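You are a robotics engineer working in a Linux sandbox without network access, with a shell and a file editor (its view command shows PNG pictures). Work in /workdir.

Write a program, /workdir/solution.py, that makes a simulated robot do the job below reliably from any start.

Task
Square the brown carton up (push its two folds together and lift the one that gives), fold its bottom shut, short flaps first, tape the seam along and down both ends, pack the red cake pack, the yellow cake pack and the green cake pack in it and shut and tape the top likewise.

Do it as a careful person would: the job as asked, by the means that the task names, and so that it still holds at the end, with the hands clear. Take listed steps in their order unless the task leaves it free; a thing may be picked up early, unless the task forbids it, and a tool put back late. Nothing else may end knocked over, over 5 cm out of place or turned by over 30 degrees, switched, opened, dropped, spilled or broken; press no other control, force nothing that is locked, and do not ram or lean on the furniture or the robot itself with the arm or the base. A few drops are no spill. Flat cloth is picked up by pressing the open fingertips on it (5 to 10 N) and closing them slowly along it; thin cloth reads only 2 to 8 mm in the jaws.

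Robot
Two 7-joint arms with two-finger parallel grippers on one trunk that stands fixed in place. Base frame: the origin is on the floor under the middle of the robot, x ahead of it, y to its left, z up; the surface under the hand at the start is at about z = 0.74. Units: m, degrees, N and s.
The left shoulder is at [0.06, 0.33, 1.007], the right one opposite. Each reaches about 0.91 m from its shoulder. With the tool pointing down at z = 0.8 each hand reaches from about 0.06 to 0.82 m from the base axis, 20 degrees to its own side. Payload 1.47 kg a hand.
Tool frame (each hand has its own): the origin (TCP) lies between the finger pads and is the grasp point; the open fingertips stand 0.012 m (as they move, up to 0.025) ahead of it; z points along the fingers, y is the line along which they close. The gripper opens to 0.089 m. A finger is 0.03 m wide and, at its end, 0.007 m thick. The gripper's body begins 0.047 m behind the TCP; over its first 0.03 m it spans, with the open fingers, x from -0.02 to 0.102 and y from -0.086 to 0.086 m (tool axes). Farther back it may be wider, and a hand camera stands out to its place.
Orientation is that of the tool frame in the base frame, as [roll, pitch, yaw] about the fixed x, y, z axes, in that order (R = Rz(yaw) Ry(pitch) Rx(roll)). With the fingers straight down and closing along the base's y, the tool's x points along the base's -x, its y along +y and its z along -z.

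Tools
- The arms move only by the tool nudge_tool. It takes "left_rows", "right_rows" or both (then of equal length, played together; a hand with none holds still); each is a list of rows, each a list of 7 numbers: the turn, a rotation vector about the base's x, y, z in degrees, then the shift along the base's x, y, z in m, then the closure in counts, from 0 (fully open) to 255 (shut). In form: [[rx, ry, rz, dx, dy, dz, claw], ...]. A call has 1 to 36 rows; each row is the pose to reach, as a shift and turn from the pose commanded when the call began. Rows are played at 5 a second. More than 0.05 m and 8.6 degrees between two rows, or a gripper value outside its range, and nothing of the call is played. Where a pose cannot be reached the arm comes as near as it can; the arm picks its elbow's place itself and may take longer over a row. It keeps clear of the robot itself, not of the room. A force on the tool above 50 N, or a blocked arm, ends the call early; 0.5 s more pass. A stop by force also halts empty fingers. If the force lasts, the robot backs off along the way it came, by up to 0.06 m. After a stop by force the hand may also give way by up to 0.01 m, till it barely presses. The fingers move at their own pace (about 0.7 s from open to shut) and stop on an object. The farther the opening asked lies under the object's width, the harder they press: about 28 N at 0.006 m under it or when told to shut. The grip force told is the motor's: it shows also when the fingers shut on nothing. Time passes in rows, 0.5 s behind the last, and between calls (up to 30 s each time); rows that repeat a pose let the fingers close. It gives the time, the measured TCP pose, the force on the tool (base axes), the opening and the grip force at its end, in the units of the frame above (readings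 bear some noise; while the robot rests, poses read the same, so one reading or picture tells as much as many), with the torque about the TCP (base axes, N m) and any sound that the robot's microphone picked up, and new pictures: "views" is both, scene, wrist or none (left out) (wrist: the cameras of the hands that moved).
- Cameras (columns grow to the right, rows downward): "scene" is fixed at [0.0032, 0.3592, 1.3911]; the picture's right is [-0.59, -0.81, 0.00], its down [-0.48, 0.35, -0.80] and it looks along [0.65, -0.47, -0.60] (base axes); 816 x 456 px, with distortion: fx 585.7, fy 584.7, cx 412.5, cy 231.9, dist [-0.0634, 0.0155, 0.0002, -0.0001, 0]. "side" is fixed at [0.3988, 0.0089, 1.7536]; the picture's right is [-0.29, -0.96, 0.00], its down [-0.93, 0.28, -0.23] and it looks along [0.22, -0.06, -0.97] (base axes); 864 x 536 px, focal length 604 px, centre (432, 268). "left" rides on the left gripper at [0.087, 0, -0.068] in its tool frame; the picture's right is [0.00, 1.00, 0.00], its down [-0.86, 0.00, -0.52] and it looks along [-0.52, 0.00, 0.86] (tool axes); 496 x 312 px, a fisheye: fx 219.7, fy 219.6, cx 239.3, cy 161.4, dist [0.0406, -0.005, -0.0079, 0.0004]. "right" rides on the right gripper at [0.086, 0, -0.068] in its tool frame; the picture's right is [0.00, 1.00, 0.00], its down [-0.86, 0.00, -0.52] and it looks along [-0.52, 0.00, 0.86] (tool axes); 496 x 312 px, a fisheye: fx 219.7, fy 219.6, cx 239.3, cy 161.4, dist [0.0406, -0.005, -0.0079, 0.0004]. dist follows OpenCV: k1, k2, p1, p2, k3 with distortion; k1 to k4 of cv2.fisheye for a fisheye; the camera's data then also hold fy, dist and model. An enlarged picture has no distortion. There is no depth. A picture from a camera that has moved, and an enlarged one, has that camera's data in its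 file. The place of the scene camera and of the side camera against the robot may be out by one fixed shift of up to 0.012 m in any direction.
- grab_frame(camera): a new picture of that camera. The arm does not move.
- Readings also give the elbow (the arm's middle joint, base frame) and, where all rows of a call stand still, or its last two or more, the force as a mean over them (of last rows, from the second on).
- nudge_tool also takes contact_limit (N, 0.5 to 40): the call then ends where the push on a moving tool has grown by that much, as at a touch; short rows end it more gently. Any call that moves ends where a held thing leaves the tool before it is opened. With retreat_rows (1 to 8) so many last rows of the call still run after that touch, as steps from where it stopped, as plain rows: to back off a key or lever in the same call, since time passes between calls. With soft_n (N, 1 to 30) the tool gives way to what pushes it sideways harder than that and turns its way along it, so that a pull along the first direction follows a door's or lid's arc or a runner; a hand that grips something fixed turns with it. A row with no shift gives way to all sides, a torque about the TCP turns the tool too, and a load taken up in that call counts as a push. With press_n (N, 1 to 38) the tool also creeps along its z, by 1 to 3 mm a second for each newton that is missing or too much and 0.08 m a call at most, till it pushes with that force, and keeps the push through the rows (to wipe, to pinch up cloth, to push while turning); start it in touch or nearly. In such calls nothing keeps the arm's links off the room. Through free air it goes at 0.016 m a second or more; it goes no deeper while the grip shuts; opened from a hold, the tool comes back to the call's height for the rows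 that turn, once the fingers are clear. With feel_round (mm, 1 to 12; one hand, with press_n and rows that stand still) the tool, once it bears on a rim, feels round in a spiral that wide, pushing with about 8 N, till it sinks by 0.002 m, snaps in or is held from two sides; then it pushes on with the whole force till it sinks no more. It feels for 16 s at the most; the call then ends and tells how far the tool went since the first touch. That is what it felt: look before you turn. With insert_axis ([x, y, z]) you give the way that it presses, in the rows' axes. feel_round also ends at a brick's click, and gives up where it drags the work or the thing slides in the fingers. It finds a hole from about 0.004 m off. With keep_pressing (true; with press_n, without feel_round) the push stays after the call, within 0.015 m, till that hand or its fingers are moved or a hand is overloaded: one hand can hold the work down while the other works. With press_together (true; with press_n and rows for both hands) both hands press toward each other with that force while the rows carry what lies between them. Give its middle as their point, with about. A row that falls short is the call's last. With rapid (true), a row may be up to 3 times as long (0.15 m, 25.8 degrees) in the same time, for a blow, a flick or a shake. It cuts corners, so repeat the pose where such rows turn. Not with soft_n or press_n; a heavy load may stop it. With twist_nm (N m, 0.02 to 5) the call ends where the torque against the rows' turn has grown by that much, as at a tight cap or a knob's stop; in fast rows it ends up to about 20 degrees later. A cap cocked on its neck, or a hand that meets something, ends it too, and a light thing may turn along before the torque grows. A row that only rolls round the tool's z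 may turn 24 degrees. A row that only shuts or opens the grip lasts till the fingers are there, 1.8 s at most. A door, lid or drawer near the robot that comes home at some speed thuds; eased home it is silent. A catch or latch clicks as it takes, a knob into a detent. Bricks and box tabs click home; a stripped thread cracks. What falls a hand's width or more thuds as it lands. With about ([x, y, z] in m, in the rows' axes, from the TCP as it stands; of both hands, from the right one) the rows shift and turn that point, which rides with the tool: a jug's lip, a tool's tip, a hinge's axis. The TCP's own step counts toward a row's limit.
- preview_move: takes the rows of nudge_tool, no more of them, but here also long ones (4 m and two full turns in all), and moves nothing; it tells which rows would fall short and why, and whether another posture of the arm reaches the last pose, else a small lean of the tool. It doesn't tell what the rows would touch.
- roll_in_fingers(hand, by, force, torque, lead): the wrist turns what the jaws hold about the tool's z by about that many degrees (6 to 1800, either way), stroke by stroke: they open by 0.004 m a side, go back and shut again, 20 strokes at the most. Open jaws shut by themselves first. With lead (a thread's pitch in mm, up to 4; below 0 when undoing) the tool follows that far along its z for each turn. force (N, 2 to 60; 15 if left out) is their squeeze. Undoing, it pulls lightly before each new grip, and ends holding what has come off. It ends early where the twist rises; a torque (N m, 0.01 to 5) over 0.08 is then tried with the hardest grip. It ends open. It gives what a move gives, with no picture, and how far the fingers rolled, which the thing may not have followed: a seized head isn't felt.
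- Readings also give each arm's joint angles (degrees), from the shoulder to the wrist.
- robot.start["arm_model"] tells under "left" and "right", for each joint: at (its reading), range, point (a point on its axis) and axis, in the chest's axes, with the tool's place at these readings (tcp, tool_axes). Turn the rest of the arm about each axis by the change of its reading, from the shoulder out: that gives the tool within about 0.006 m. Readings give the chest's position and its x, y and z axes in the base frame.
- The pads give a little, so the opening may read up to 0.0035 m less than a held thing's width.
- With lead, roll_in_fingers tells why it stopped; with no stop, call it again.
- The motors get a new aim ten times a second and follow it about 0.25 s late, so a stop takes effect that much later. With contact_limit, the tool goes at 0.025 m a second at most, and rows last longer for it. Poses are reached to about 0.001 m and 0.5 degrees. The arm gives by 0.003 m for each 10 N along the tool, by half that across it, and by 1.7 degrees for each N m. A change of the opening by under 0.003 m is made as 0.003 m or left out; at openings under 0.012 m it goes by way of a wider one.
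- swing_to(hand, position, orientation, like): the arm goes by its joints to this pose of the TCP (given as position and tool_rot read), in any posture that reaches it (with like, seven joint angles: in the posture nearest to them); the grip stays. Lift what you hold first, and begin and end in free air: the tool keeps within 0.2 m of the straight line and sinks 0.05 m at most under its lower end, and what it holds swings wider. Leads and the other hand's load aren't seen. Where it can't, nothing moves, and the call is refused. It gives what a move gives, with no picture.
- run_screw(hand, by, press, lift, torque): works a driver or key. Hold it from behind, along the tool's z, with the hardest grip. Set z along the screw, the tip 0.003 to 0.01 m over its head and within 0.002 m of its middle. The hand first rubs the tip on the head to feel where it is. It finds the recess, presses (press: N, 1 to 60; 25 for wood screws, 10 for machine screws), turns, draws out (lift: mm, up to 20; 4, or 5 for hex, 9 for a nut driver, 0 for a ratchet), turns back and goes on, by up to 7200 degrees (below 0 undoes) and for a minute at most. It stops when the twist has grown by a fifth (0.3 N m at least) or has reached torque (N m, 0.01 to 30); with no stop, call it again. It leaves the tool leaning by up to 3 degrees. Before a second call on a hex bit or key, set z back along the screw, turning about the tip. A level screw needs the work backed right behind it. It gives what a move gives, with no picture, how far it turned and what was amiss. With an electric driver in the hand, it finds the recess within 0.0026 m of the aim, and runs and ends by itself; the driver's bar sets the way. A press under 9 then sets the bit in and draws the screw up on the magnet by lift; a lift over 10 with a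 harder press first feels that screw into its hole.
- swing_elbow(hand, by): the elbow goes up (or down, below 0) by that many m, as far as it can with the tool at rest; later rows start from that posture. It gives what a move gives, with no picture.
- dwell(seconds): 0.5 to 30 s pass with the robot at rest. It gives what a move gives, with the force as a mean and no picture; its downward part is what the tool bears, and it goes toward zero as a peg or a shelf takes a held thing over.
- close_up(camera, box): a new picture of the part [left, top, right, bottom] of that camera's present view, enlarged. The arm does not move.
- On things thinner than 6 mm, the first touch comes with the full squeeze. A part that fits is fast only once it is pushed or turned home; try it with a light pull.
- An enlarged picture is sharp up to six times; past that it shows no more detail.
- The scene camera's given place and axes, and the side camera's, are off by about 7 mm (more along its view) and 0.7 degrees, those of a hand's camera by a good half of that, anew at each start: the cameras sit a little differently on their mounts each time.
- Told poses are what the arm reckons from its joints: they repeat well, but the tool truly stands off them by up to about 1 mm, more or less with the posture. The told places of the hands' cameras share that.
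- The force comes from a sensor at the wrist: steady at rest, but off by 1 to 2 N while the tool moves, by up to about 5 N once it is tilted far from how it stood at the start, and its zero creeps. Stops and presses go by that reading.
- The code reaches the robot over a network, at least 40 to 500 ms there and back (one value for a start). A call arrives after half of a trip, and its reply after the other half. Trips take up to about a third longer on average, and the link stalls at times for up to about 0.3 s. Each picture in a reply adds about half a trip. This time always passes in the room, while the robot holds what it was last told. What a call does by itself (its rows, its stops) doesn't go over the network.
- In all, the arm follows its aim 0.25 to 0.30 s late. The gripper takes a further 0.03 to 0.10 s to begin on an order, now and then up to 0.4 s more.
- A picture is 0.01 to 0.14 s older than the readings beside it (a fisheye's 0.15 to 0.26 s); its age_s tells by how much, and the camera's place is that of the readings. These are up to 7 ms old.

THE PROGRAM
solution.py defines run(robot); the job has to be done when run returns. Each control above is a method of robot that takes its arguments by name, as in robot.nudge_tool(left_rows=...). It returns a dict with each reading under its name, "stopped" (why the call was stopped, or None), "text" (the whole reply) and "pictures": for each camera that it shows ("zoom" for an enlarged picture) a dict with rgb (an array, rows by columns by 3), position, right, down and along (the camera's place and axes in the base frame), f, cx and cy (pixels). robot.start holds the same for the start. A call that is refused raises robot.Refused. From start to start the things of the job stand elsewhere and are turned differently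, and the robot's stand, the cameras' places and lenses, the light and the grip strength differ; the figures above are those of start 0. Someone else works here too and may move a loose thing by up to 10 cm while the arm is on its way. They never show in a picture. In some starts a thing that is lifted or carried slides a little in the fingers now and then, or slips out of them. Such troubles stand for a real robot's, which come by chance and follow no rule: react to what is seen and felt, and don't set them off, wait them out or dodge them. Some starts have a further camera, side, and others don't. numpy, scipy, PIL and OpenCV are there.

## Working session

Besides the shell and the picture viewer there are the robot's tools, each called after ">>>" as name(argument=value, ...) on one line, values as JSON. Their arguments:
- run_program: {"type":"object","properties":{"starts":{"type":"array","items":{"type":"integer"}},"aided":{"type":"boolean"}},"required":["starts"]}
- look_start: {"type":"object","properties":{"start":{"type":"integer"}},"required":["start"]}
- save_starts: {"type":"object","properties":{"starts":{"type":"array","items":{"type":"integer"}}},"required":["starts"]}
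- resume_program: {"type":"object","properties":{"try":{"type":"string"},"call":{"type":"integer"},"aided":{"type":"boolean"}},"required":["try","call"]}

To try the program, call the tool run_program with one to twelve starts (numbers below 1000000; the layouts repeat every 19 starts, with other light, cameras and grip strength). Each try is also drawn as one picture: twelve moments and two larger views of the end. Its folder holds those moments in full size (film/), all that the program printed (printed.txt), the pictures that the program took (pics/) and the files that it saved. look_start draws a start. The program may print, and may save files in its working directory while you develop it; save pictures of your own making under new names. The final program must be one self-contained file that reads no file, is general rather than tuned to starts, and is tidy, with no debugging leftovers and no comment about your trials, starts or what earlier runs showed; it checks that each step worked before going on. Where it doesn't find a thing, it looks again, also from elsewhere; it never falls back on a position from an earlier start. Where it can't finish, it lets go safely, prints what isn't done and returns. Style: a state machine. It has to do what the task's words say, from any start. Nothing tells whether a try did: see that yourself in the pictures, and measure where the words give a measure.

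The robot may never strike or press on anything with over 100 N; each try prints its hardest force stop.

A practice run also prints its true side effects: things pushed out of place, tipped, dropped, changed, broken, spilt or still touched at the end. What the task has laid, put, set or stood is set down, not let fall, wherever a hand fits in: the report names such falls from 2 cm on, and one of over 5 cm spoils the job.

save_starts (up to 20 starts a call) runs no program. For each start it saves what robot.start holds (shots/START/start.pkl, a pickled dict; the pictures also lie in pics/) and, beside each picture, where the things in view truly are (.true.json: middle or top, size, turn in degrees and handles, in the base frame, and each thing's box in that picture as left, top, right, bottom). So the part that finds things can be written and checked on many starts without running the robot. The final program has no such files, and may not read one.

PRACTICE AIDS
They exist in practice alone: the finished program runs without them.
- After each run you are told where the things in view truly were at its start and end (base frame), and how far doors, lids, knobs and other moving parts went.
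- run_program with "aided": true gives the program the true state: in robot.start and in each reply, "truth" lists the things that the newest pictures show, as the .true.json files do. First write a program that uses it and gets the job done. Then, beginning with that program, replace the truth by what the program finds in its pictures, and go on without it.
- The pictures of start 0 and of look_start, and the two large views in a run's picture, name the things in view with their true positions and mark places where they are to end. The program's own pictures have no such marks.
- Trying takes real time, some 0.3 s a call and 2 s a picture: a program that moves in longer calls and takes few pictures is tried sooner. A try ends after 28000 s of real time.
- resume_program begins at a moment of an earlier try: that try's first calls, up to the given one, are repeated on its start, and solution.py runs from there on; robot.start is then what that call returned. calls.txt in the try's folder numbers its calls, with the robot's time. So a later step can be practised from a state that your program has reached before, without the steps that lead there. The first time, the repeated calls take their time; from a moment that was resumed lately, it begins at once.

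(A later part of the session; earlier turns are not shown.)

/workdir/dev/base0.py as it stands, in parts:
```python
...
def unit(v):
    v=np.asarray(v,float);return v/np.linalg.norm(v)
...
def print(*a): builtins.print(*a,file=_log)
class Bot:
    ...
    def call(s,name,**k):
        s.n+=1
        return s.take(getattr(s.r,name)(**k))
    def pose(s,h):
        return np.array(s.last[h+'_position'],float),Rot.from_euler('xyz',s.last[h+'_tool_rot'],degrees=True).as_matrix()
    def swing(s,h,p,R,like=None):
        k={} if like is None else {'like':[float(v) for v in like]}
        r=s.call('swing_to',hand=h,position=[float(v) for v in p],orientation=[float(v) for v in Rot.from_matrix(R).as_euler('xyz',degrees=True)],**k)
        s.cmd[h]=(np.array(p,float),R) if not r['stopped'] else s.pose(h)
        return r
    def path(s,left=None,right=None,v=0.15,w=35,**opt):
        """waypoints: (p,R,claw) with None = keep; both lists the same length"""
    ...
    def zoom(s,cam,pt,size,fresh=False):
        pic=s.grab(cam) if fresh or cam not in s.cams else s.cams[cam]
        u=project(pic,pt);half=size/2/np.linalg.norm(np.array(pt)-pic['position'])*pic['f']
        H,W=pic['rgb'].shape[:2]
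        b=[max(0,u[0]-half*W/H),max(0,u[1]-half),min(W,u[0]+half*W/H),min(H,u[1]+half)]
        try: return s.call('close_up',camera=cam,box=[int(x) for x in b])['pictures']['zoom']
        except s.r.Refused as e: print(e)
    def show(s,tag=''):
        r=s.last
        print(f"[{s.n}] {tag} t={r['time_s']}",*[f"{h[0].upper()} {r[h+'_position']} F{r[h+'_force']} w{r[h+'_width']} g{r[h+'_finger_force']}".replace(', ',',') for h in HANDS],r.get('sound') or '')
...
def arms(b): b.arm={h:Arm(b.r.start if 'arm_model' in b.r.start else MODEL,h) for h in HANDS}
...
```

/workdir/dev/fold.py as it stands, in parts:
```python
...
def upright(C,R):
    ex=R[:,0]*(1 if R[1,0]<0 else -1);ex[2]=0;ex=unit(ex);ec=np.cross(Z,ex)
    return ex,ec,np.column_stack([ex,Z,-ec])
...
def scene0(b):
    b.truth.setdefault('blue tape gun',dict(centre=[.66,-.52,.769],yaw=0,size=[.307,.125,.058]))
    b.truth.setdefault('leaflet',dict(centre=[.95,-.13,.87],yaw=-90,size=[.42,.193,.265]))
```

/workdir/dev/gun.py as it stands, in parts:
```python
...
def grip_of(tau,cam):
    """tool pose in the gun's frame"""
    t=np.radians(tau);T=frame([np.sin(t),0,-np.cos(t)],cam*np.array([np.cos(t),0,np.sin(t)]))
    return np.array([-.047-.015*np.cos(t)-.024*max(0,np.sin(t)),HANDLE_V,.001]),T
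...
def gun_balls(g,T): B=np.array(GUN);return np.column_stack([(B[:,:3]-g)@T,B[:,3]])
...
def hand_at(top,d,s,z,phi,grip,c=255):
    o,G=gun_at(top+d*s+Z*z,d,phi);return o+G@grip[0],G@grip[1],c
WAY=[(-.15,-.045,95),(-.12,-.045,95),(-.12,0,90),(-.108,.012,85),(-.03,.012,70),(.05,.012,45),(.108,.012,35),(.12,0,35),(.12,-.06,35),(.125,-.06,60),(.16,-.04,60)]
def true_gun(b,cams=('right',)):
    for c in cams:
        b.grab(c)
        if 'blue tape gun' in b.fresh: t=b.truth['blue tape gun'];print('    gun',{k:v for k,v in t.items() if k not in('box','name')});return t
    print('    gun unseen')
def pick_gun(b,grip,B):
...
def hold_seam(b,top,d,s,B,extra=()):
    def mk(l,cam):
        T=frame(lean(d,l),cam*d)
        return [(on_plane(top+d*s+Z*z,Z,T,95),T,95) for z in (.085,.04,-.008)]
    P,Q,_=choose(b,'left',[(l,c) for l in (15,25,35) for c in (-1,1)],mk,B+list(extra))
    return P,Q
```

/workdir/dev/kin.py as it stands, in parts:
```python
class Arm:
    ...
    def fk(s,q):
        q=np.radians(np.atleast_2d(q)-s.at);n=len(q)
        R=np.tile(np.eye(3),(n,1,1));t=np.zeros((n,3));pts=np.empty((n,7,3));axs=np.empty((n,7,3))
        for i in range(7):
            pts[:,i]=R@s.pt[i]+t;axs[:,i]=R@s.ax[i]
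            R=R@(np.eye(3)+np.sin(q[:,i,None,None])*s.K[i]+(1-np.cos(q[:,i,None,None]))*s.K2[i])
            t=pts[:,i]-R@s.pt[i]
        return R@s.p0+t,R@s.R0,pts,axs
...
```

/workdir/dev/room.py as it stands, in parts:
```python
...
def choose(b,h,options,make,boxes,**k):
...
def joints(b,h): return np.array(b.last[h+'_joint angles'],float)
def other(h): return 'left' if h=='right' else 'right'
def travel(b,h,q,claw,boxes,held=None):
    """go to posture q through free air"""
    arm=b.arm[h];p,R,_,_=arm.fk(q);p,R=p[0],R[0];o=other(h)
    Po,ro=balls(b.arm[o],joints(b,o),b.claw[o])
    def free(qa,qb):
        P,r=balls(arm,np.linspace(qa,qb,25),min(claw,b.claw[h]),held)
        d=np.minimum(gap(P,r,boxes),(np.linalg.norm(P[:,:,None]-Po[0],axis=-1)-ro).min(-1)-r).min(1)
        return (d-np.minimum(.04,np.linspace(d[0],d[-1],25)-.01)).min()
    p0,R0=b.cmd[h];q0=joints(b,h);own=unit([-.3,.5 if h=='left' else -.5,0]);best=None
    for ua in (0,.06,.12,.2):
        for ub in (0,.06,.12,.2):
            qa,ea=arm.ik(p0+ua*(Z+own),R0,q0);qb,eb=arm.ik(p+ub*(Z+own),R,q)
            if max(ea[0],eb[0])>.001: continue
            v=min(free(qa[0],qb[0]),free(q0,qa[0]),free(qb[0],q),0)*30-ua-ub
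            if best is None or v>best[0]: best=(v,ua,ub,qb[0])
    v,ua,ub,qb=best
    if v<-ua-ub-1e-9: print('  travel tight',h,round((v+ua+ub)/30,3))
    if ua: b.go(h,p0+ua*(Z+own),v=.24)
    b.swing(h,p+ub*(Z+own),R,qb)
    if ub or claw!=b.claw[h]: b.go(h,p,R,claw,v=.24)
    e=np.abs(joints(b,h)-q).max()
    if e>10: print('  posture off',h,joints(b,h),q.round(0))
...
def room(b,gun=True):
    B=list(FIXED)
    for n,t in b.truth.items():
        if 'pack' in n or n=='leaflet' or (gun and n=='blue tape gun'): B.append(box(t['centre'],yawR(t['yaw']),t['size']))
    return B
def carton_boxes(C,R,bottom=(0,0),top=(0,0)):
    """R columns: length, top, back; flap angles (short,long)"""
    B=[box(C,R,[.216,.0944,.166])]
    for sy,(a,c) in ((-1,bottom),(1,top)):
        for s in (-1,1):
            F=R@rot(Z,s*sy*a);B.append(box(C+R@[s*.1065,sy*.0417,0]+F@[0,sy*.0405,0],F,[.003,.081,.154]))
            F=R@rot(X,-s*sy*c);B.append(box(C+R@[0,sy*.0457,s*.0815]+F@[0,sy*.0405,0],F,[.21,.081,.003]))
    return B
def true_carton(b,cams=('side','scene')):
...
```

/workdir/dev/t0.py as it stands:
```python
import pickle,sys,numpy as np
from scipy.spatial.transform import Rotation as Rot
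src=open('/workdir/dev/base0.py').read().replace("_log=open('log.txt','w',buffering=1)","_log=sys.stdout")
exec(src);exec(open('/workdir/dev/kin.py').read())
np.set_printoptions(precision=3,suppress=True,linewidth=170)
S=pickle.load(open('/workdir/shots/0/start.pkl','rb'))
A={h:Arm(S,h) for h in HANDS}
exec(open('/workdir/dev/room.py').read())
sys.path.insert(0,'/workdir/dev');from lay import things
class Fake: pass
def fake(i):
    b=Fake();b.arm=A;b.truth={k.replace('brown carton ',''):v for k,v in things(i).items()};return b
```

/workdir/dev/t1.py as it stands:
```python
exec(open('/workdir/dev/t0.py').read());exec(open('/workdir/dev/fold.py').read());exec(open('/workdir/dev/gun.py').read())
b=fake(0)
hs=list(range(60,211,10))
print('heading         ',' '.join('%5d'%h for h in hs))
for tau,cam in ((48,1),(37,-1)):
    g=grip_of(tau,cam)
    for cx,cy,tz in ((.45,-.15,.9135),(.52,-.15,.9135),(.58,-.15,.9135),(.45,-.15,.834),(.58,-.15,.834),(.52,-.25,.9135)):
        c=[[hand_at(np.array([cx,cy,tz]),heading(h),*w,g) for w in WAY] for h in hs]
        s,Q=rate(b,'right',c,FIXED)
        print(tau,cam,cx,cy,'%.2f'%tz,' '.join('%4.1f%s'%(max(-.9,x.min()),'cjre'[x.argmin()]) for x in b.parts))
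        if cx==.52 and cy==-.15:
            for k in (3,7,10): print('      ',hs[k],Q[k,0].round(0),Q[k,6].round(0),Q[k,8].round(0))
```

```bash
cd /workdir; cat dev/sq.py dev/e12.py dev/e14.py dev/e15.py cam.py mont.py last.sh mk.sh; ls runs; ls runs/025_start0 runs/025_start0/pics | head -60
```

```text
locL=[-.015,0,.0245];locR=[.015,0,.0245]
def open_carton(b,upto=90):
    c=b.truth['brown carton'];ex=heading(c['yaw']);ey=np.cross(Z,ex);o=np.array([*c['centre'][:2],0.74])
    P=lambda x,y,z:o+x*ex+y*ey+z*Z
    RL=frame(lean(-ex,7),-ex);RR=frame(lean(ex,12),-ex);cl=140
    b.swing('right',tcp(P(.28,0,.12),RR,locR),RR)
    b.swing('left',tcp(P(-.12,0,.12),RL,locL),RL)
    b.path(left=[(tcp(P(-.118,0,.10),RL,locL),RL,cl),(tcp(P(-.111,0,.012),RL,locL),RL,cl)],right=[(tcp(P(.28,0,.10),RR,locR),RR,cl),(tcp(P(.273,0,.015),RR,locR),RR,cl)])
    b.shift('left',-Z*.02,v=.01,contact_limit=3);zl=b.pose('left')[0][2]
    b.shift('right',-Z*.02,v=.01,contact_limit=3);zr=b.pose('right')[0][2]
    pl=tcp(P(-.111,0,0),RL,locL);pl[2]=zl+.0003
    pr=tcp(P(.273,0,0),RR,locR);pr[2]=zr+.003
    b.path(left=[(pl,RL),(pl+ex*.006,RL),(pl+ex*.012,),(pl+ex*.021,)],right=[(pr,RR),(pr-ex*.008,RR),(pr-ex*.012,),(pr-ex*.019+Z*.02,)],v=.02);b.show('buckle');b.look('scene')
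    def poses(th):
        t=np.radians(th)
        over=np.interp(th,[10,20,30,45,60],[1,.8,.55,.25,0.15])
        RL=frame(lean(-ex,np.interp(th,[55,90],[7,22])),-ex)
        RR=frame(lean(ex,np.interp(th,[10,45,90],[12,20,25])),-ex)
        h=np.interp(th,[55,90],[.002,.0105])
        pr=P(.105+.16*np.cos(t)-.010*over,0,.002+.16*np.sin(t))
        return (tcp(P(-.105+.013*over,0,h),RL,locL),RL),(tcp(pr,RR,locR),RR)
    ps=[poses(t) for t in range(15,upto+1,5)];b.path(left=[p[0] for p in ps],right=[p[1] for p in ps],v=.08);b.show('up');b.look('scene')
    return P,ex,poses
def run(robot):
    b=Bot(robot);arms(b);b.claw={'left':140,'right':140}
    ex=heading(-116);ey=np.cross(Z,ex);o=np.array([.583,-.170,.74])
    P=lambda x,y,z:o+x*ex+y*ey+z*Z
    RL=frame(lean(-ex,33),-ex)
    def L(th,d):
        t=np.radians(th)
        return tcp(P(-.03+(.16-d)*np.cos(t),0,.006+(.16-d)*np.sin(t)),RL,[.015,0,.0245]),RL
    p,R=L(93,-.03);b.shift('left',-ex*.03+Z*.02);b.shift('left',-ex*.02+Z*.10);b.go('left',p-ex*.13,R);b.joints();b.preview(left=[(p+ex*d,R) for d in np.arange(-.1,.11,.01)]);b.path(left=[L(93,-.03),L(93,-.01)]);b.show()
    b.path(left=[L(93,.003),L(93,.003)],v=.02);b.show();b.look('scene')
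    b.shift('right',Z*.01+ex*.01,v=.03);b.shift('right',Z*.08+ex*.1);b.show();b.look('right')
    for top in (130,140,150,160):
        b.path(left=[L(t,.003) for t in range(95,top+1,5)],v=.08);b.show(top);b.look('right')
        b.call('dwell',seconds=2);b.show()
        b.path(left=[L(t,.003) for t in range(top-5,94,-5)],v=.08);b.show('back');b.look('right')
        b.path(left=[L(95,-.03)],v=.03);b.look('right')
        b.call('dwell',seconds=10);b.look('right')
        th=b.truth['left wall']['now'] if 'left wall' in b.fresh else 180-b.truth['back wall']['now']
        if th>88 or th<60: break
        c=b.truth['brown carton'];ex=heading(c['yaw']);ey=np.cross(Z,ex);o=np.array([*c['centre'][:2],0.74])
        b.path(left=[L(th,-.02)]);b.path(left=[L(th,.003)]+[L(t,.003) for t in np.linspace(th,95,6)],v=.03);b.show('again');b.look('right')
    b.call('dwell',seconds=30);b.look('right');b.look('scene')
def scene0(b):
    b.truth.setdefault('blue tape gun',dict(centre=[.66,-.52,.769],yaw=0,size=[.307,.125,.058]))
    b.truth.setdefault('leaflet',dict(centre=[.95,-.13,.87],yaw=-90,size=[.42,.193,.265]))
def short_plan(b,C,R,angles):
    ex,ec,U=upright(C,R);cl=225;plan={}
    for h,s in (('left',-1),('right',1)):
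        n=-s*ex;H=C+s*ex*.1065+Z*.0417
        def at(l0,l1,cam,dc,a):
            T=frame(lean(-n,np.interp(a,[60,130],[l0,l1])),rot(Z,cam)@-n)
            return flap_pose(H+ec*dc,n,a,.062,T,cl)
        touch=[carton_boxes(C,U,(0,0),(min(a,179)+8,0))+[box(C+Z*.3,U,[.002,.6,.6])] for a in angles]
        for t in touch: t[0]=box(C+s*ex*.1065,U,[.003,.085,.166])
        _,Q,o=choose(b,h,[(l0,l1,cam,dc) for l0 in (20,30,40) for l1 in (10,20,30) for cam in (0,-30,30,-60,60,90,-90) for dc in (0,-.025,.025)],lambda *o:[at(*o,a) for a in angles],room(b),touch=touch)
        plan[h]=(Q,[at(*o,a) for a in range(-20,171,5)])
    return plan,lambda h,a:plan[h][1][(a+20)//5]
def run(robot):
    b=Bot(robot);arms(b);scene0(b)
    C,R=true_carton(b)
    plan,at=short_plan(b,C,R,[-15,0,30,60,90,110,130])
    for h in HANDS: travel(b,h,plan[h][0][0],225,room(b)+carton_boxes(C,R))
    def both(angles,**k): b.path(left=[at('left',a) for a in angles],right=[at('right',a) for a in angles],**k)
    for top,wait in ((45,0),(90,0),(120,0),(120,0),(120,20),(135,0),(150,0)):
        both(range(-10,top-29,10),v=.1);b.show(top-30);true_carton(b,('side',))
        both([top-20,top-10,top,top,top],v=.1);b.show(top);true_carton(b,('side',))
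        if wait: b.call('dwell',seconds=wait);b.show('waited')
        both(range(top-10,-11,-10),v=.1);C,R=true_carton(b,('side',))
    b.call('dwell',seconds=20);true_carton(b)
def run(robot):
    b=Bot(robot);arms(b);scene0(b);b.claw={'left':225,'right':225}
    C,R=true_carton(b)
    long_flaps(b,C,R)
import numpy as np, json, cv2, pickle
from PIL import Image, ImageDraw
def load(path):
    path=path.replace('.png','').replace('.json','')
    d=json.load(open(path+'.json'))
    for k in ('position','right','down','along'): d[k]=np.array(d[k],float)
    d['rgb']=np.array(Image.open(path+'.png').convert('RGB'))
    return d
def project(pic,P):
    P=np.asarray(P,float); d=P-pic['position']
    x,y,z=d@pic['right'],d@pic['down'],d@pic['along']
    k=pic.get('dist')
    if pic.get('model')=='fisheye':
        r=np.hypot(x,y)+1e-12;t=np.arctan2(r,z);t2=t*t
        s=t*(1+t2*(k[0]+t2*(k[1]+t2*(k[2]+t2*k[3]))))/r;u,v=x*s,y*s
    else:
        z=np.where(z>1e-3,z,np.nan);u,v=x/z,y/z
        if k is not None:
            r2=u*u+v*v;s=1+r2*(k[0]+r2*(k[1]+r2*k[4]))
            u,v=u*s+2*k[2]*u*v+k[3]*(r2+2*u*u),v*s+k[2]*(r2+2*v*v)+2*k[3]*u*v
    return np.stack([u*pic['f']+pic['cx'],v*pic.get('fy',pic['f'])+pic['cy']],-1)
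def ray(pic,uv):
    uv=np.asarray(uv,float).reshape(-1,1,2)
    K=np.array([[pic['f'],0,pic['cx']],[0,pic.get('fy',pic['f']),pic['cy']],[0,0,1]])
    k=pic.get('dist')
    if pic.get('model')=='fisheye': n=cv2.fisheye.undistortPoints(uv,K,np.array(k,float))
    else: n=cv2.undistortPoints(uv,K,None if k is None else np.array(k,float))
    n=n.reshape(-1,2); d=n[:,:1]*pic['right']+n[:,1:]*pic['down']+pic['along']
    return d/np.linalg.norm(d,axis=1,keepdims=True)
def back(pic,uv,z):
    d=ray(pic,uv);return pic['position']+d*((z-pic['position'][2])/d[:,2])[:,None]
def plane(pic,o,eu,ev,ur,vr,res,grid=None):
    u=np.arange(ur[0],ur[1],res);v=np.arange(vr[1],vr[0],-res)
    U,V=np.meshgrid(u,v);P=np.array(o)+U[...,None]*np.array(eu)+V[...,None]*np.array(ev)
    q=np.nan_to_num(project(pic,P),nan=-9).astype(np.float32)
    im=cv2.remap(pic['rgb'],q[...,0],q[...,1],cv2.INTER_CUBIC)
    if grid:
        ov=im.copy()
        for a in np.arange(np.ceil(ur[0]/grid)*grid,ur[1],grid):
            c=int(round((a-ur[0])/res));cv2.line(ov,(c,0),(c,im.shape[0]),(255,255,255),1)
        for a in np.arange(np.ceil(vr[0]/grid)*grid,vr[1],grid):
            c=int(round((vr[1]-a)/res));cv2.line(ov,(0,c),(im.shape[1],c),(255,255,255),1)
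        im=cv2.addWeighted(im,.75,ov,.25,0)
        for a in np.arange(np.ceil(ur[0]/grid)*grid,ur[1],grid):
            cv2.putText(im,'%d'%round(a*1000),(int((a-ur[0])/res)+1,10),0,.35,(255,255,0),1)
        for a in np.arange(np.ceil(vr[0]/grid)*grid,vr[1],grid):
            cv2.putText(im,'%d'%round(a*1000),(1,int((vr[1]-a)/res)-1),0,.35,(255,255,0),1)
    return im
def tri(pics,uvs):
    A=np.zeros((3,3));b=np.zeros(3)
    for p,uv in zip(pics,uvs):
        d=ray(p,uv)[0];M=np.eye(3)-np.outer(d,d);A+=M;b+=M@p['position']
    X=np.linalg.solve(A,b)
    return X,[float(np.linalg.norm(project(p,X)-uv)) for p,uv in zip(pics,uvs)]
def save(im,f): Image.fromarray(im).save(f)
import sys
from PIL import Image, ImageDraw
def mont(files,out,cols,scale=1.0,labels=None,crop=None):
    ims=[Image.open(f).convert('RGB') for f in files]
    if crop: ims=[i.crop(crop) for i in ims]
    w=int(max(i.width for i in ims)*scale);h=int(max(i.height for i in ims)*scale)
    rows=(len(ims)+cols-1)//cols
    M=Image.new('RGB',(w*cols,h*rows))
    for k,i in enumerate(ims):
        i=i.resize((int(i.width*scale),int(i.height*scale)),Image.LANCZOS)
        d=ImageDraw.Draw(i); d.text((3,3),labels[k] if labels else files[k][-28:],fill=(255,255,0))
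        M.paste(i,((k%cols)*w,(k//cols)*h))
    M.save(out)
if __name__=='__main__':
    mont(sys.argv[4:],sys.argv[1],int(sys.argv[2]),float(sys.argv[3]))
#!/bin/bash
ls -d /workdir/runs/* | tail -${1:-1} | head -1
#!/bin/bash
cd /workdir; cat $(for f in "$@"; do echo dev/$f.py; done) > solution.py; python3 -m py_compile solution.py
002_start7
003_start18
004_start9
005_start0
006_start0
007_start0
008_start7
009_start7
010_start7
011_start7
012_start7
013_start7
014_start7
015_start0
016_start0
017_start0
018_start0
019_start0
020_start0
021_start0
022_start0
023_start0
024_start0
025_start0
runs/025_start0:
calls.txt
film
film.png
log.txt
pics
printed.txt
solution.py

runs/025_start0/pics:
165_scene.json
165_scene.png
166_side.json
166_side.png
167_scene.json
167_scene.png
170_right.json
170_right.png
176_right.json
176_right.png
180_right.json
180_right.png
183_right.json
183_right.png
187_side.json
187_side.png
188_scene.json
188_scene.png
190_right.json
190_right.png
191_zoom.json
191_zoom.png
192_side.json
192_side.png
193_zoom.json
193_zoom.png
194_scene.json
194_scene.png
195_zoom.json
195_zoom.png
```

View /workdir/start0/pics/000_side.png

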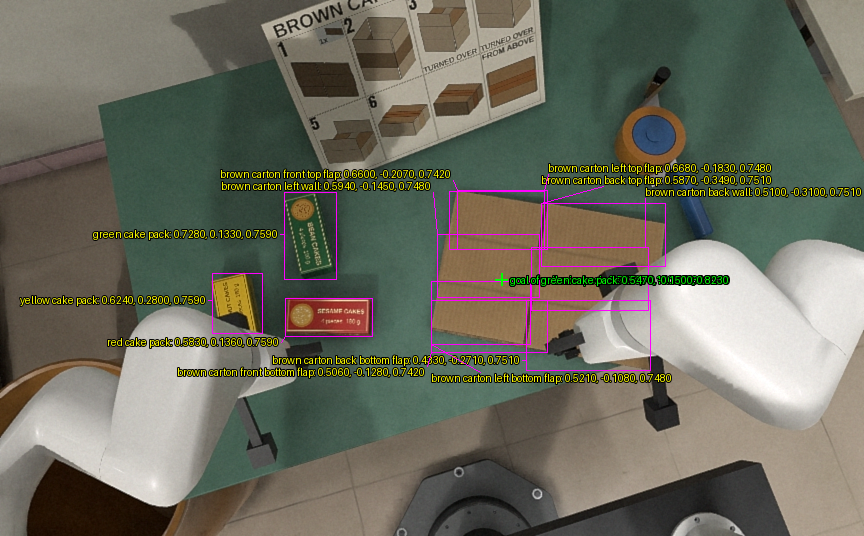

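```bash
cd /workdir; cat runs/025_start0/log.txt; python3 mont.py v/a.png 3 0.8 runs/025_start0/pics/170_right.png runs/025_start0/pics/176_right.png runs/025_start0/pics/180_right.png runs/025_start0/pics/191_zoom.png runs/025_start0/pics/193_zoom.png runs/025_start0/pics/195_zoom.png; ls v
```

```text
    true C [ 0.5034 -0.1496  0.8663] yaw -83.7 top [ 0. -0. -1.] tilt 0.0 th 90.0 bbf=50.8 btf=1.0 fbf=51.9 lbf=87.2 rbf=87.3
  choose right (0,) score 1.57 clear/joint/reach/err [5.33 3.27 3.82 1.  ] [-17.  13.  -4. 103.   1.  63.  68.] [-17.  13.  -4. 103.   1.  63.  68.]
    gun {'centre': [0.686, -0.49, 0.769], 'size': [0.307, 0.125, 0.058], 'yaw': 0.0, 'tilt': 0, 'foot_top_z': [0.74, 0.798], 'handles': [[0.592, -0.507, 0.769]]}
  choose right (0,) score 1.47 clear/joint/reach/err [0.99 1.28 5.03 0.98] [ 27.  25. -48. 119.  55.  30. 120.] [ 16.  36. -34. 116.  75.  24. 103.]
[8] at gun t=272.2 L [0.3644,-0.0155,1.0625] F[0.8,-0.4,-0.3] w0.0 g22.7 R [0.6148,-0.5069,0.7691] F[-1.0,0.5,0.3] w0.0679 g0.1 
[10] shut t=274.5 L [0.3644,-0.0156,1.0624] F[0.8,-0.6,-0.1] w0.0 g22.5 R [0.615,-0.5074,0.77] F[-1.3,1.0,0.6] w0.0221 g27.7 
    gun {'centre': [0.686, -0.489, 0.769], 'size': [0.307, 0.125, 0.058], 'yaw': 0.0, 'tilt': 0, 'foot_top_z': [0.74, 0.798], 'handles': [[0.592, -0.506, 0.769]]}
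[12] lift t=275.9 L [0.3645,-0.0156,1.0624] F[0.7,-0.3,0.0] w0.0 g23.0 R [0.6151,-0.5072,0.7894] F[-0.7,0.2,-3.3] w0.0221 g28.0 
[13] up t=278.6 L [0.3645,-0.0156,1.0624] F[0.8,-0.1,-0.3] w0.0 g22.8 R [0.615,-0.5067,0.9895] F[-0.9,0.6,-3.9] w0.0221 g27.8 
[-0.14, 0.31, -0.03]
    gun {'centre': [0.688, -0.489, 0.977], 'size': [0.307, 0.125, 0.058], 'yaw': 0.0, 'tilt': 12, 'foot_top_z': [0.917, 1.038], 'handles': [[0.596, -0.506, 0.997]]}
  choose right (0,) score 1.5 clear/joint/reach/err [7.5  1.34 3.7  0.98] [ 63. -72. -52. 141. -85.  40.  46.] [ 88.   7. -26. 114. -78.  60.  80.]
  posture off right [ 15.3 -38.6 -17.4 148.5  20.8   4.8 -27.7] [ 63. -72. -52. 141. -85.  40.  46.]
    q [45.1, -23.1, 13.4, 136.2, -39.5, 44.2, -88.1] [15.3, -38.6, -17.4, 148.5, 20.8, 4.8, -27.7]
    gun {'centre': [0.539, -0.376, 1.096], 'size': [0.307, 0.125, 0.058], 'yaw': 31.0, 'tilt': 102, 'foot_top_z': [0.934, 1.257], 'handles': [[0.52, -0.37, 1.188]]}
[17]  t=284.7 L [0.3644,-0.0156,1.0624] F[0.8,-0.3,-0.6] w0.0 g22.7 R [0.5265,-0.3679,1.1705] F[-0.7,0.2,-2.9] w0.0221 g27.8 
[0.04, 0.21, -0.03]
  choose left (35, -1) score 1.57 clear/joint/reach/err [6.29 1.79 4.41 1.  ] [ 29.   6.   7. 110.  36.  45. -69.] [ 29.  13.   9. 116.  44.  34. -80.]
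[20] held t=291.5 L [0.4964,-0.0727,0.9387] F[-0.8,1.3,10.2] w0.0571 g3.9 R [0.5263,-0.3681,1.1703] F[-0.8,0.5,-3.3] w0.0221 g27.4 
    true C [ 0.5045 -0.1494  0.8662] yaw -83.6 top [-0.  0. -1.] tilt 0.1 th 90.0 bbf=90.0 btf=1.9 fbf=90.0 lbf=89.7 rbf=89.7
[23]  t=294.9 L [0.4963,-0.0723,0.9392] F[-0.3,0.6,9.5] w0.0545 g1.6 R [0.5231,-0.3339,1.0766] F[-0.9,0.4,-3.4] w0.0221 g28.1 
    gun {'centre': [0.536, -0.342, 1.002], 'size': [0.307, 0.125, 0.058], 'yaw': 30.0, 'tilt': 102, 'foot_top_z': [0.841, 1.163], 'handles': [[0.516, -0.336, 1.095]]}
    q [31.3, 12.2, 6.1, 115.9, 44.8, 34.5, -80.4] [31.4, -34.0, -26.5, 160.5, 22.9, -16.5, -29.4]
a.png
b.png
```

View /workdir/v/a.png

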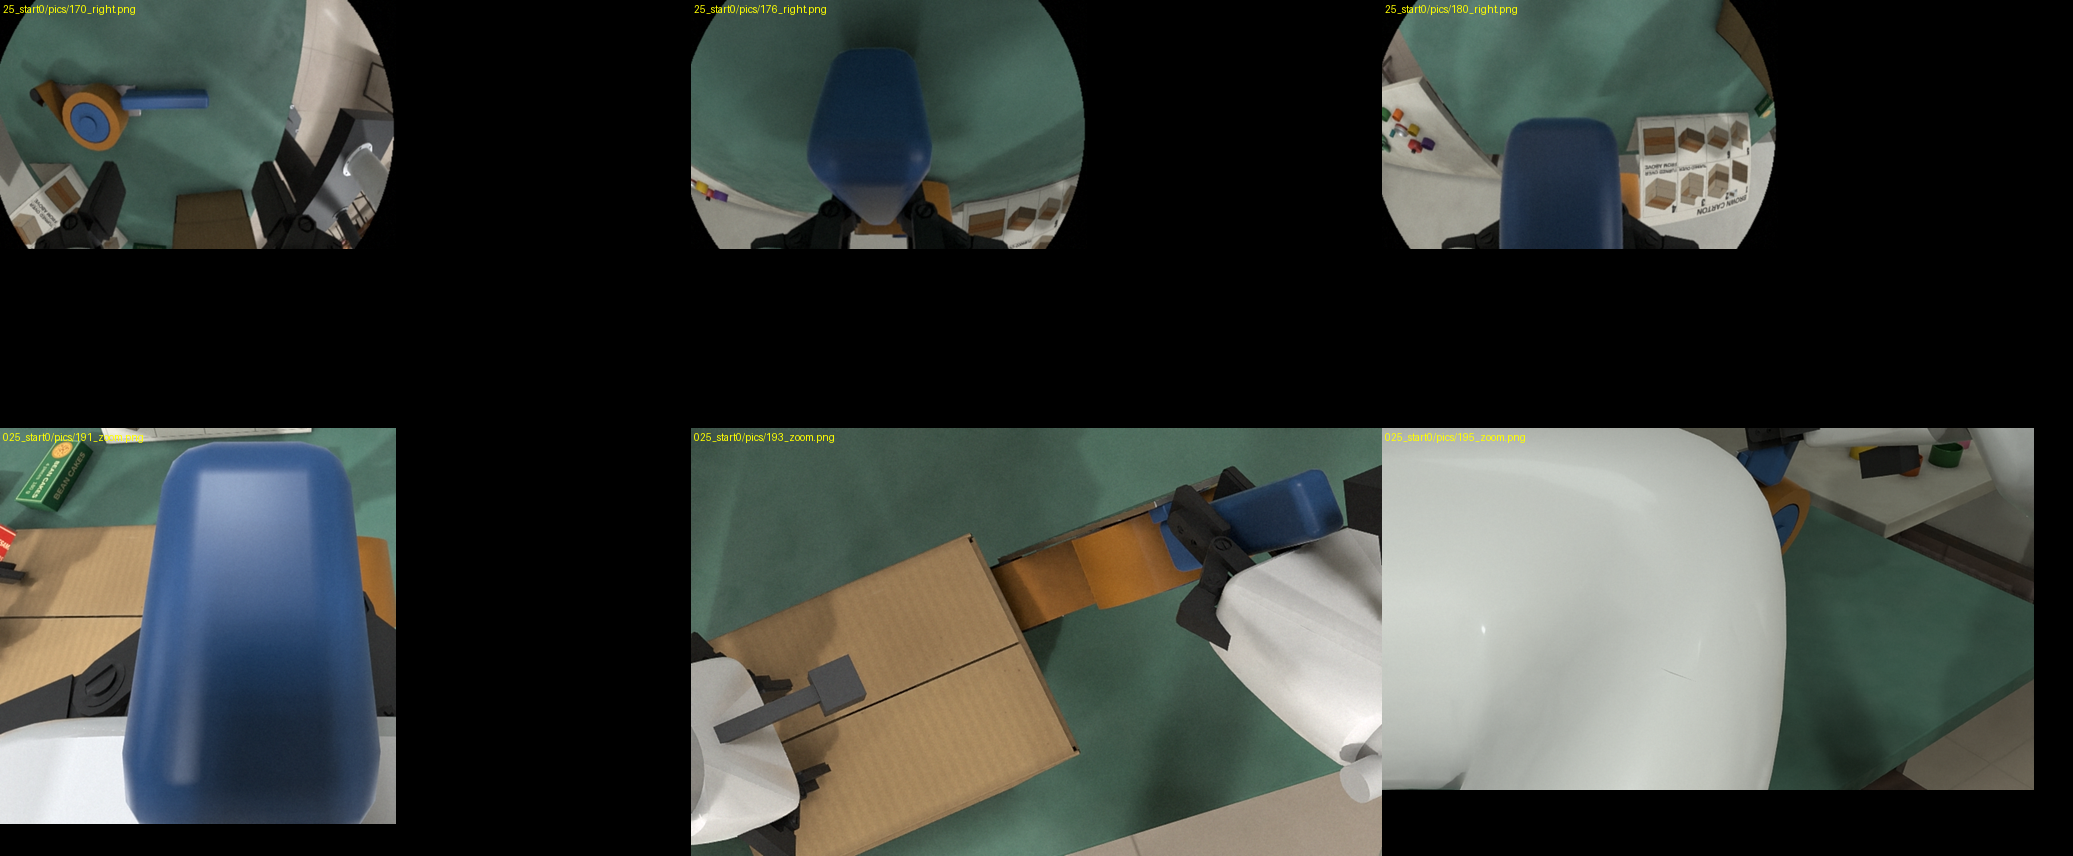

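```bash
cd /workdir; python3 dev/t1.py; cat > dev/e17.py <<'E'
def held_grip(b,t):
    """tool pose in the gun's frame from the truth"""
    p,T=b.pose('right');c=(np.array(t['centre'])-p)@T;h=(np.array(t['handles'][0])-p)@T
    v=T.T@(T[:,1]*np.sign(c[1]-h[1]));u=c-h;u[1]=0;u=unit(u);G=np.column_stack([u,v,np.cross(u,v)])
    g=-c@G;print('    grip',g.round(4),'tau %.1f'%np.degrees(np.arctan2(G[2,0],-G[2,2])),'in tool',c.round(4),h.round(4));return g,G.T
def run(robot):
    b=Bot(robot);arms(b);scene0(b);b.claw={'left':255,'right':225}
    C,R=true_carton(b);ex,ec,U=upright(C,R);top=C+Z*.0472;d=-ex
    K=carton_boxes(C,U,(0,0),(90,50));grip=grip_of(48,1);held=gun_balls(*grip)
    pick_gun(b,grip,room(b)+K)
    held_grip(b,true_gun(b));b.call('dwell',seconds=5);grip=held_grip(b,true_gun(b))
    B=room(b,False)
    P,Q,_=choose(b,'right',[(0,)],lambda _:[hand_at(top,d,*w,grip) for w in [(-.17,.05,95)]+WAY],B)
    travel(b,'right',Q[0],255,B+K,held);b.joints();grip=held_grip(b,true_gun(b));b.show();print(b.last['right_torque'])
    L,QL=hold_seam(b,top,d,.065,B)
    travel(b,'left',QL[0],95,B+K);b.path(left=L[1:],v=.06);b.show('held');true_carton(b)
    b.path(right=[hand_at(top,d,-.15,-.045,95,grip),hand_at(top,d,-.135,-.045,95,grip)],v=.08);b.show();held_grip(b,true_gun(b));b.joints()
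    b.zoom('right',top-d*.12-Z*.03,.2);b.zoom('side',top-d*.12,.3,True);b.zoom('scene',top-d*.1,.35,True)
E
./mk.sh base0 kin room fold gun e17
```

```text
heading             60    70    80    90   100   110   120   130   140   150   160   170   180   190   200   210
48 1 0.45 -0.15 0.91 -0.9e -0.9e -0.9e  0.8r  1.0e  0.8j  0.1j -0.9r -0.9r -0.9r -0.9r -0.9e -0.9e -0.9e -0.9r -0.9e
48 1 0.52 -0.15 0.91 -0.9e -0.9e -0.9e  0.6r  1.0e  0.6j  0.0r -0.9r -0.9r -0.9r -0.9r -0.9e -0.9e -0.9e -0.9e -0.9e
       90 [  73.  -69.  -54.  139.  -75.   62. -132.] [  88.   51.  -48.   58.  -29.   88. -149.] [  88.   56.  -46.   61.  -28.   84. -143.]
       130 [   3.   35.  -30.   62. -122.  -74.  -69.] [ -41.  -61.   80.  100. -170.  -46.   -8.] [ -41.  -68.   86.  104. -166.  -42.   -2.]
       160 [  4.  28. -11.  72.  48.  78.  97.] [ 27. -82.  49. 173.  38.  22. 126.] [ 29. -83.  74. 178.  65.  19. 125.]
48 1 0.58 -0.15 0.91 -0.9e -0.9e -0.9e  0.0r  1.0e  0.4j  0.4j -0.9r -0.9r -0.9r -0.9r -0.9e -0.9e -0.9e -0.9e -0.9e
48 1 0.45 -0.15 0.83 -0.9e -0.9e -0.4r -0.2r  0.4r  0.8j  0.1j -0.9r -0.9r -0.9r -0.9r -0.9e -0.9e -0.9e -0.9r -0.9r
48 1 0.58 -0.15 0.83 -0.9e -0.9e -0.9e  0.3r  1.0e  0.4j  0.1r -0.9r -0.9r  0.3j -0.6r -0.9r -0.9e -0.9e -0.9e -0.9e
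48 1 0.52 -0.25 0.91 -0.9e -0.9e  0.2r  0.8r  0.6j  0.3r -0.9r -0.9r -0.9r -0.9r -0.9e -0.9e -0.9e -0.9e -0.9e -0.9e
37 -1 0.45 -0.15 0.91 -0.9e -0.9e -0.6r -0.6r  0.0r  0.9r  1.0e  1.0e  0.8j  0.4j -0.9r -0.9e -0.9e -0.9e -0.9r -0.9r
37 -1 0.52 -0.15 0.91 -0.9e -0.9e  0.1r  0.5r  1.0e  1.0e  1.0e  1.0e  1.0e  0.5r -0.9r -0.9e -0.9e -0.9e -0.9e -0.9e
       90 [ 62. -65. -55. 147. -85.  44.  55.] [ 84.  36. -29.  77. -54.  80.  46.] [ 84.  42. -28.  79. -53.  77.  52.]
       130 [ 96. -69. -77. 116. -54.  40.  -8.] [ 74. -18.   0. 139. -84.  59.  55.] [ 74.  -9.   2. 141. -89.  60.  67.]
       160 [126. -76. -78.  81. -40.  64. -41.] [ 66. -72. -14. 175. -84.  26.  17.] [  53.  -63.   -2.  178. -109.   14.   51.]
37 -1 0.58 -0.15 0.91 -0.9e -0.9e -0.9e  1.0e  1.0e  1.0e  1.0e  1.0e  0.9j  0.2j -0.1r -0.9r -0.9e -0.9e -0.9e -0.9e
37 -1 0.45 -0.15 0.83 -0.9e -0.9r -0.9r -0.9r -0.4r  0.5r  0.9r  1.0e  0.6j -0.1r -0.2r -0.9e -0.9e -0.9e -0.9r -0.9r
37 -1 0.58 -0.15 0.83 -0.9e -0.9e -0.7r  1.0j  0.5j  0.5j  0.5j  1.0j  0.9j  0.7j  0.0j  0.0j -0.9e -0.9e -0.9e -0.9e
37 -1 0.52 -0.25 0.91 -0.9e -0.5r -0.6r -0.2r  0.6r  1.0e  1.0e  0.5r -0.4r -0.9e -0.9e -0.9e -0.9e -0.9e -0.9e -0.9e
```

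>>> resume_program(try="024_start0", call=134, aided=true)

```text
start 0: the program crashed; ended at 288 s after 18 calls; force stops 0; side effects: order gun is still touched; picture: runs/026_start0/film.png
truly, at the start (base frame, m): brown carton middle [0.583, -0.168, 0.742], turned -117.0 degrees; red cake pack middle [0.583, 0.136, 0.759], turned -107.0 degrees; brown carton inside top [0.547, -0.15, 0.823], turned -117.0 degrees; yellow cake pack middle [0.624, 0.28, 0.759], turned -2.0 degrees; green cake pack middle [0.728, 0.133, 0.759], turned 178.0 degrees; brown carton back bottom flap middle [0.433, -0.271, 0.751], turned to 0.0 degrees (shut 90.0, open 0.0); brown carton right bottom flap middle [0.425, -0.295, 0.745], turned to -0.0 degrees (shut 90.0, open 0.0); brown carton front bottom flap middle [0.506, -0.128, 0.742], turned to 0.0 degrees (shut 90.0, open 0.0); brown carton back wall middle [0.51, -0.31, 0.751], turned to 178.0 degrees (shut 90.0, open 0.0); brown carton left bottom flap middle [0.521, -0.108, 0.748], turned to 0.0 degrees (shut 90.0, open 0.0); brown carton left wall middle [0.594, -0.145, 0.748], turned to 2.0 degrees (shut 90.0, open 0.0); brown carton back top flap middle [0.587, -0.349, 0.751], turned to 0.0 degrees (shut 90.0, open 0.0); brown carton front top flap middle [0.66, -0.207, 0.742], turned to 0.0 degrees (shut 90.0, open 0.0); brown carton left top flap middle [0.668, -0.183, 0.748], turned to 0.0 degrees (shut 90.0, open 0.0)
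truly, at the end (base frame, m): brown carton middle [0.422, -0.159, 0.866], turned -84.0 degrees; red cake pack middle [0.583, 0.136, 0.759], turned -107.0 degrees; brown carton inside top [0.503, -0.15, 0.906], turned -84.0 degrees; yellow cake pack middle [0.624, 0.28, 0.759], turned -2.0 degrees; green cake pack middle [0.728, 0.133, 0.759], turned 178.0 degrees; blue tape gun middle [0.686, -0.489, 0.989], turned 0.0 degrees; brown carton front bottom flap middle [0.454, -0.155, 0.937], turned to 51.9 degrees (shut 90.0, open 0.0); brown carton left bottom flap middle [0.496, -0.084, 0.91], turned to 87.2 degrees (shut 90.0, open 0.0); brown carton left wall middle [0.492, -0.043, 0.866], turned to 90.0 degrees (shut 90.0, open 0.0); brown carton back bottom flap middle [0.553, -0.144, 0.938], turned to 50.8 degrees (shut 90.0, open 0.0); brown carton right bottom flap middle [0.511, -0.215, 0.91], turned to 87.3 degrees (shut 90.0, open 0.0); brown carton right wall middle [0.515, -0.256, 0.866], turned to 90.0 degrees (shut 90.0, open 0.0); brown carton left top flap middle [0.492, -0.043, 0.784], turned to -0.0 degrees (shut 90.0, open 0.0); brown carton back wall middle [0.585, -0.14, 0.866], turned to 90.0 degrees (shut 90.0, open 0.0); brown carton front top flap middle [0.422, -0.159, 0.78], turned to 0.2 degrees (shut 90.0, open 0.0); brown carton right top flap middle [0.515, -0.256, 0.784], turned to 0.0 degrees (shut 90.0, open 0.0)
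truly, parts that move: brown carton back bottom flap turns from 90 (shut) to 0 (open) degrees: 0 at the start, 0 to 50.8 on the way, 50.8 at the end; brown carton right bottom flap turns from 90 (shut) to 0 (open) degrees: -0 at the start, -0 to 87.3 on the way, 87.3 at the end; brown carton front bottom flap turns from 90 (shut) to 0 (open) degrees: 0 at the start, 0 to 51.9 on the way, 51.9 at the end; brown carton back wall turns from 90 (shut) to 0 (open) degrees: 178 at the start, 90 to 178 on the way, 90 at the end; brown carton left bottom flap turns from 90 (shut) to 0 (open) degrees: 0 at the start, 0 to 87.2 on the way, 87.2 at the end; brown carton left wall turns from 90 (shut) to 0 (open) degrees: 2 at the start, 2 to 90 on the way, 90 at the end; brown carton back top flap turns from 90 (shut) to 0 (open) degrees: 0 at the start, 0 to 1 on the way, 1 at the end; brown carton front top flap turns from 90 (shut) to 0 (open) degrees: 0 at the start, 0 to 0.2 on the way, 0.2 at the end
Traceback (most recent call last):
  File "solution.py", line 408, in run
    travel(b,'right',Q[0],255,B+K,held);b.joints();grip=held_grip(b,true_gun(b));b.show();print(b.last['right_torque'])
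    ~~~~~~^^^^^^^^^^^^^^^^^^^^^^^^^^^^^
  File "solution.py", line 249, in travel
    b.swing(h,p+ub*(Z+own),R,qb)
    ~~~~~~~^^^^^^^^^^^^^^^^^^^^^
  File "solution.py", line 47, in swing
    r=s.call('swing_to',hand=h,position=[float(v) for v in p],orientation=[float(v) for v in Rot.from_matrix(R).as_euler('xyz',degrees=True)],**k)
  File "solution.py", line 42, in call
    return s.take(getattr(s.r,name)(**k))
                  ~~~~~~~~~~~~~~~~~^^^^^
Refused: it found no way there; nothing moved
```

```bash
cd /workdir; cat runs/026_start0/log.txt; cat runs/026_start0/calls.txt | tail -20 | cut -c1-160; ls runs/026_start0/pics/*png; python3 mont.py v/a.png 2 1.3 $(ls runs/026_start0/pics/*right.png | tail -4)
```

```text
    true C [ 0.5034 -0.1496  0.8663] yaw -83.7 top [ 0. -0. -1.] tilt 0.0 th 90.0 bbf=50.8 btf=1.0 fbf=51.9 lbf=87.2 rbf=87.3
  choose right (0,) score 1.57 clear/joint/reach/err [5.33 3.28 3.81 1.  ] [-13.  13.  -9. 103.   2.  64.  68.] [-13.  13.  -9. 103.   2.  64.  68.]
    gun {'centre': [0.686, -0.49, 0.769], 'size': [0.307, 0.125, 0.058], 'yaw': 0.0, 'tilt': 0, 'foot_top_z': [0.74, 0.798], 'handles': [[0.592, -0.507, 0.769]]}
  choose right (0,) score 1.51 clear/joint/reach/err [1.   1.67 3.89 1.  ] [-25.  24. -10. 128. -63. -31.  38.] [-19.  41. -14. 127. -43. -43.  20.]
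[8] at gun t=273.4 L [0.3644,-0.0156,1.0624] F[0.9,-0.8,-0.3] w0.0 g22.4 R [0.6114,-0.5073,0.7698] F[-1.1,0.3,0.5] w0.0679 g0.1 
[10] shut t=275.5 L [0.3644,-0.0156,1.0624] F[0.5,-0.8,0.0] w0.0 g22.7 R [0.6111,-0.5077,0.7699] F[-1.4,-0.8,1.3] w0.0221 g27.9 
    gun {'centre': [0.686, -0.49, 0.769], 'size': [0.307, 0.125, 0.058], 'yaw': 0.0, 'tilt': 0, 'foot_top_z': [0.74, 0.798], 'handles': [[0.592, -0.507, 0.769]]}
[12] lift t=277.7 L [0.3645,-0.0157,1.0624] F[0.8,-0.9,-0.3] w0.0 g23.1 R [0.6107,-0.5074,0.7902] F[-0.9,0.3,-3.5] w0.0221 g28.1 
[13] up t=281.2 L [0.3645,-0.0156,1.0624] F[0.5,-0.7,-0.3] w0.0 g22.4 R [0.6106,-0.5074,0.9895] F[-1.2,0.3,-3.6] w0.0221 g27.8 
[-0.1, 0.35, -0.05]
    gun {'centre': [0.686, -0.489, 0.989], 'size': [0.307, 0.125, 0.058], 'yaw': 0.0, 'tilt': 0, 'foot_top_z': [0.959, 1.019], 'handles': [[0.592, -0.506, 0.989]]}
    gun {'centre': [0.686, -0.489, 0.989], 'size': [0.307, 0.125, 0.058], 'yaw': 0.0, 'tilt': 0, 'foot_top_z': [0.959, 1.019], 'handles': [[0.592, -0.506, 0.989]]}
    grip [-0.0754 -0.0185  0.0005] tau 47.9 in tool [ 0.0502 -0.0185  0.0563] [-0.0128 -0.0014 -0.0135]
    gun {'centre': [0.686, -0.489, 0.989], 'size': [0.307, 0.125, 0.058], 'yaw': 0.0, 'tilt': 0, 'foot_top_z': [0.959, 1.019], 'handles': [[0.593, -0.506, 0.99]]}
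    grip [-0.0745 -0.0182  0.0004] tau 48.5 in tool [ 0.049  -0.0182  0.0561] [-0.0126 -0.0011 -0.0136]
  choose right (0,) score 1.52 clear/joint/reach/err [7.77 1.33 1.56 1.  ] [  81.  -70.  -47.  122.  -66.   74. -145.] [ 107.   23.  -55.   94.  -34.   65. -130.]
132 262.1 s nudge_tool
133 262.2 s grab_frame
134 262.4 s grab_frame
135 262.5 s grab_frame
136 262.7 s grab_frame
137 265.3 s swing_to
138 266.8 s nudge_tool
139 266.9 s grab_frame
140 269.8 s swing_to
141 271.1 s nudge_tool
142 273.4 s nudge_tool
143 274.6 s nudge_tool
144 275.5 s nudge_tool
145 275.6 s grab_frame
146 277.7 s nudge_tool
147 281.2 s nudge_tool
148 281.3 s grab_frame
149 281.4 s grab_frame
150 287.1 s dwell
151 287.2 s grab_frame
runs/026_start0/pics/166_scene.png
runs/026_start0/pics/167_side.png
runs/026_start0/pics/168_scene.png
runs/026_start0/pics/171_right.png
runs/026_start0/pics/177_right.png
runs/026_start0/pics/181_right.png
runs/026_start0/pics/182_right.png
runs/026_start0/pics/184_right.png
```

View /workdir/v/a.png

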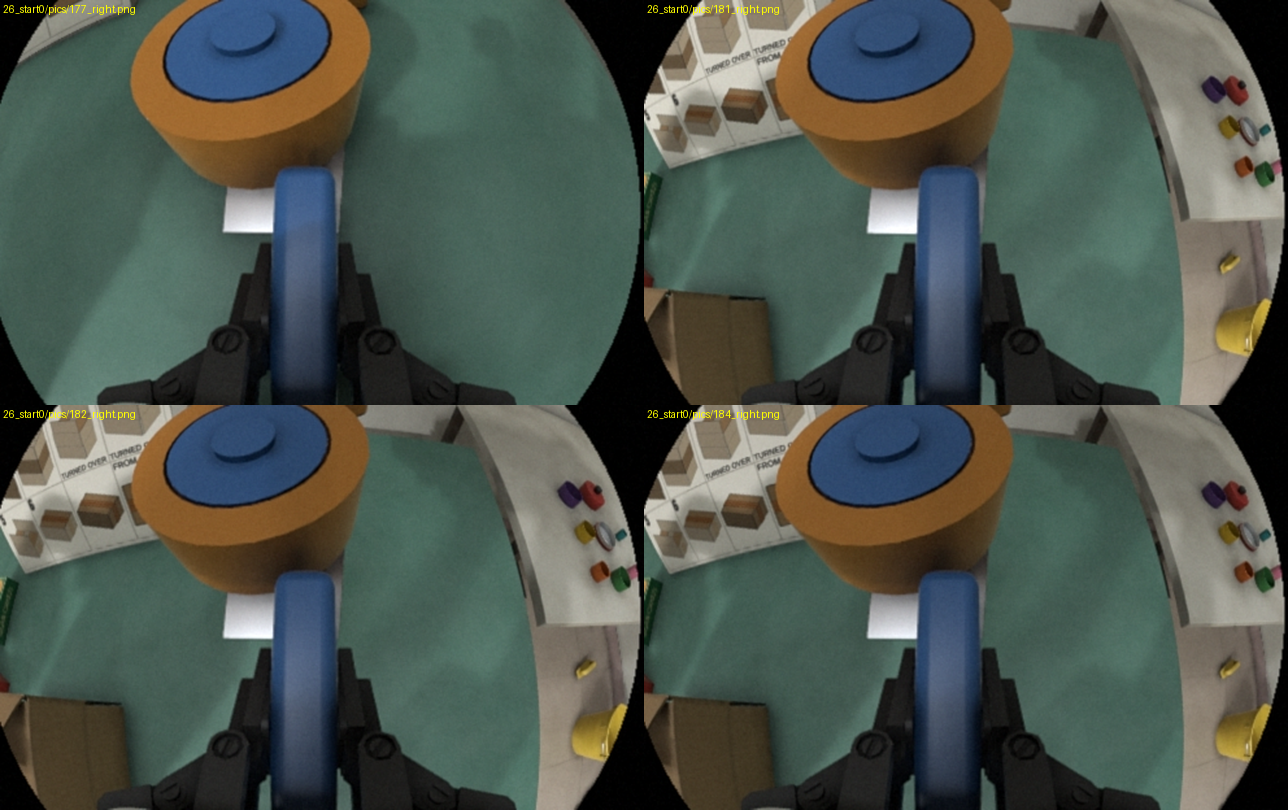

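```bash
cd /workdir
python3 - <<'E'
s=open('dev/room.py').read()
s=s.replace("    b.swing(h,p+ub*(Z+own),R,qb)\n","    swing_q(b,h,qb)\n")
s=s.replace("def travel(","""def swing_q(b,h,q,depth=0):
    p,R,_,_=b.arm[h].fk(q)
    try: b.swing(h,p[0],R[0],q)
    except b.r.Refused as e:
        print('  refused',depth,q.round(0),e)
        if depth>2: raise
        swing_q(b,h,(joints(b,h)+q)/2,depth+1);swing_q(b,h,q,depth+1)
def travel(""")
open('dev/room.py','w').write(s)
s=open('dev/e17.py').read()
a=s.index('def run');open('dev/gun.py','a').write(s[:a])
E
cat > dev/e18.py <<'E'
def run(robot):
    b=Bot(robot);arms(b);scene0(b);b.claw={'left':255,'right':255}
    C,R=true_carton(b);ex,ec,U=upright(C,R);top=C+Z*.0472;d=-ex
    K=carton_boxes(C,U,(0,0),(90,50));grip=grip_of(48,1);held=gun_balls(*grip)
    grip=held_grip(b,true_gun(b))
    B=room(b,False)
    P,Q,_=choose(b,'right',[(0,)],lambda _:[hand_at(top,d,*w,grip) for w in [(-.17,.05,95)]+WAY],B)
    travel(b,'right',Q[0],255,B+K,held);b.joints();grip=held_grip(b,true_gun(b));b.show();print(b.last['right_torque'])
    L,QL=hold_seam(b,top,d,.065,B)
    travel(b,'left',QL[0],95,B+K);b.path(left=L[1:],v=.06);b.show('held');true_carton(b)
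    b.path(right=[hand_at(top,d,-.15,-.045,95,grip),hand_at(top,d,-.135,-.045,95,grip)],v=.08);b.show();held_grip(b,true_gun(b));b.joints()
    b.zoom('left',top-d*.12-Z*.0,.2,True);b.zoom('side',top-d*.12,.3,True);b.zoom('scene',top-d*.1,.35,True)
E
./mk.sh base0 kin room fold gun e18
```

```text
(no output)
```

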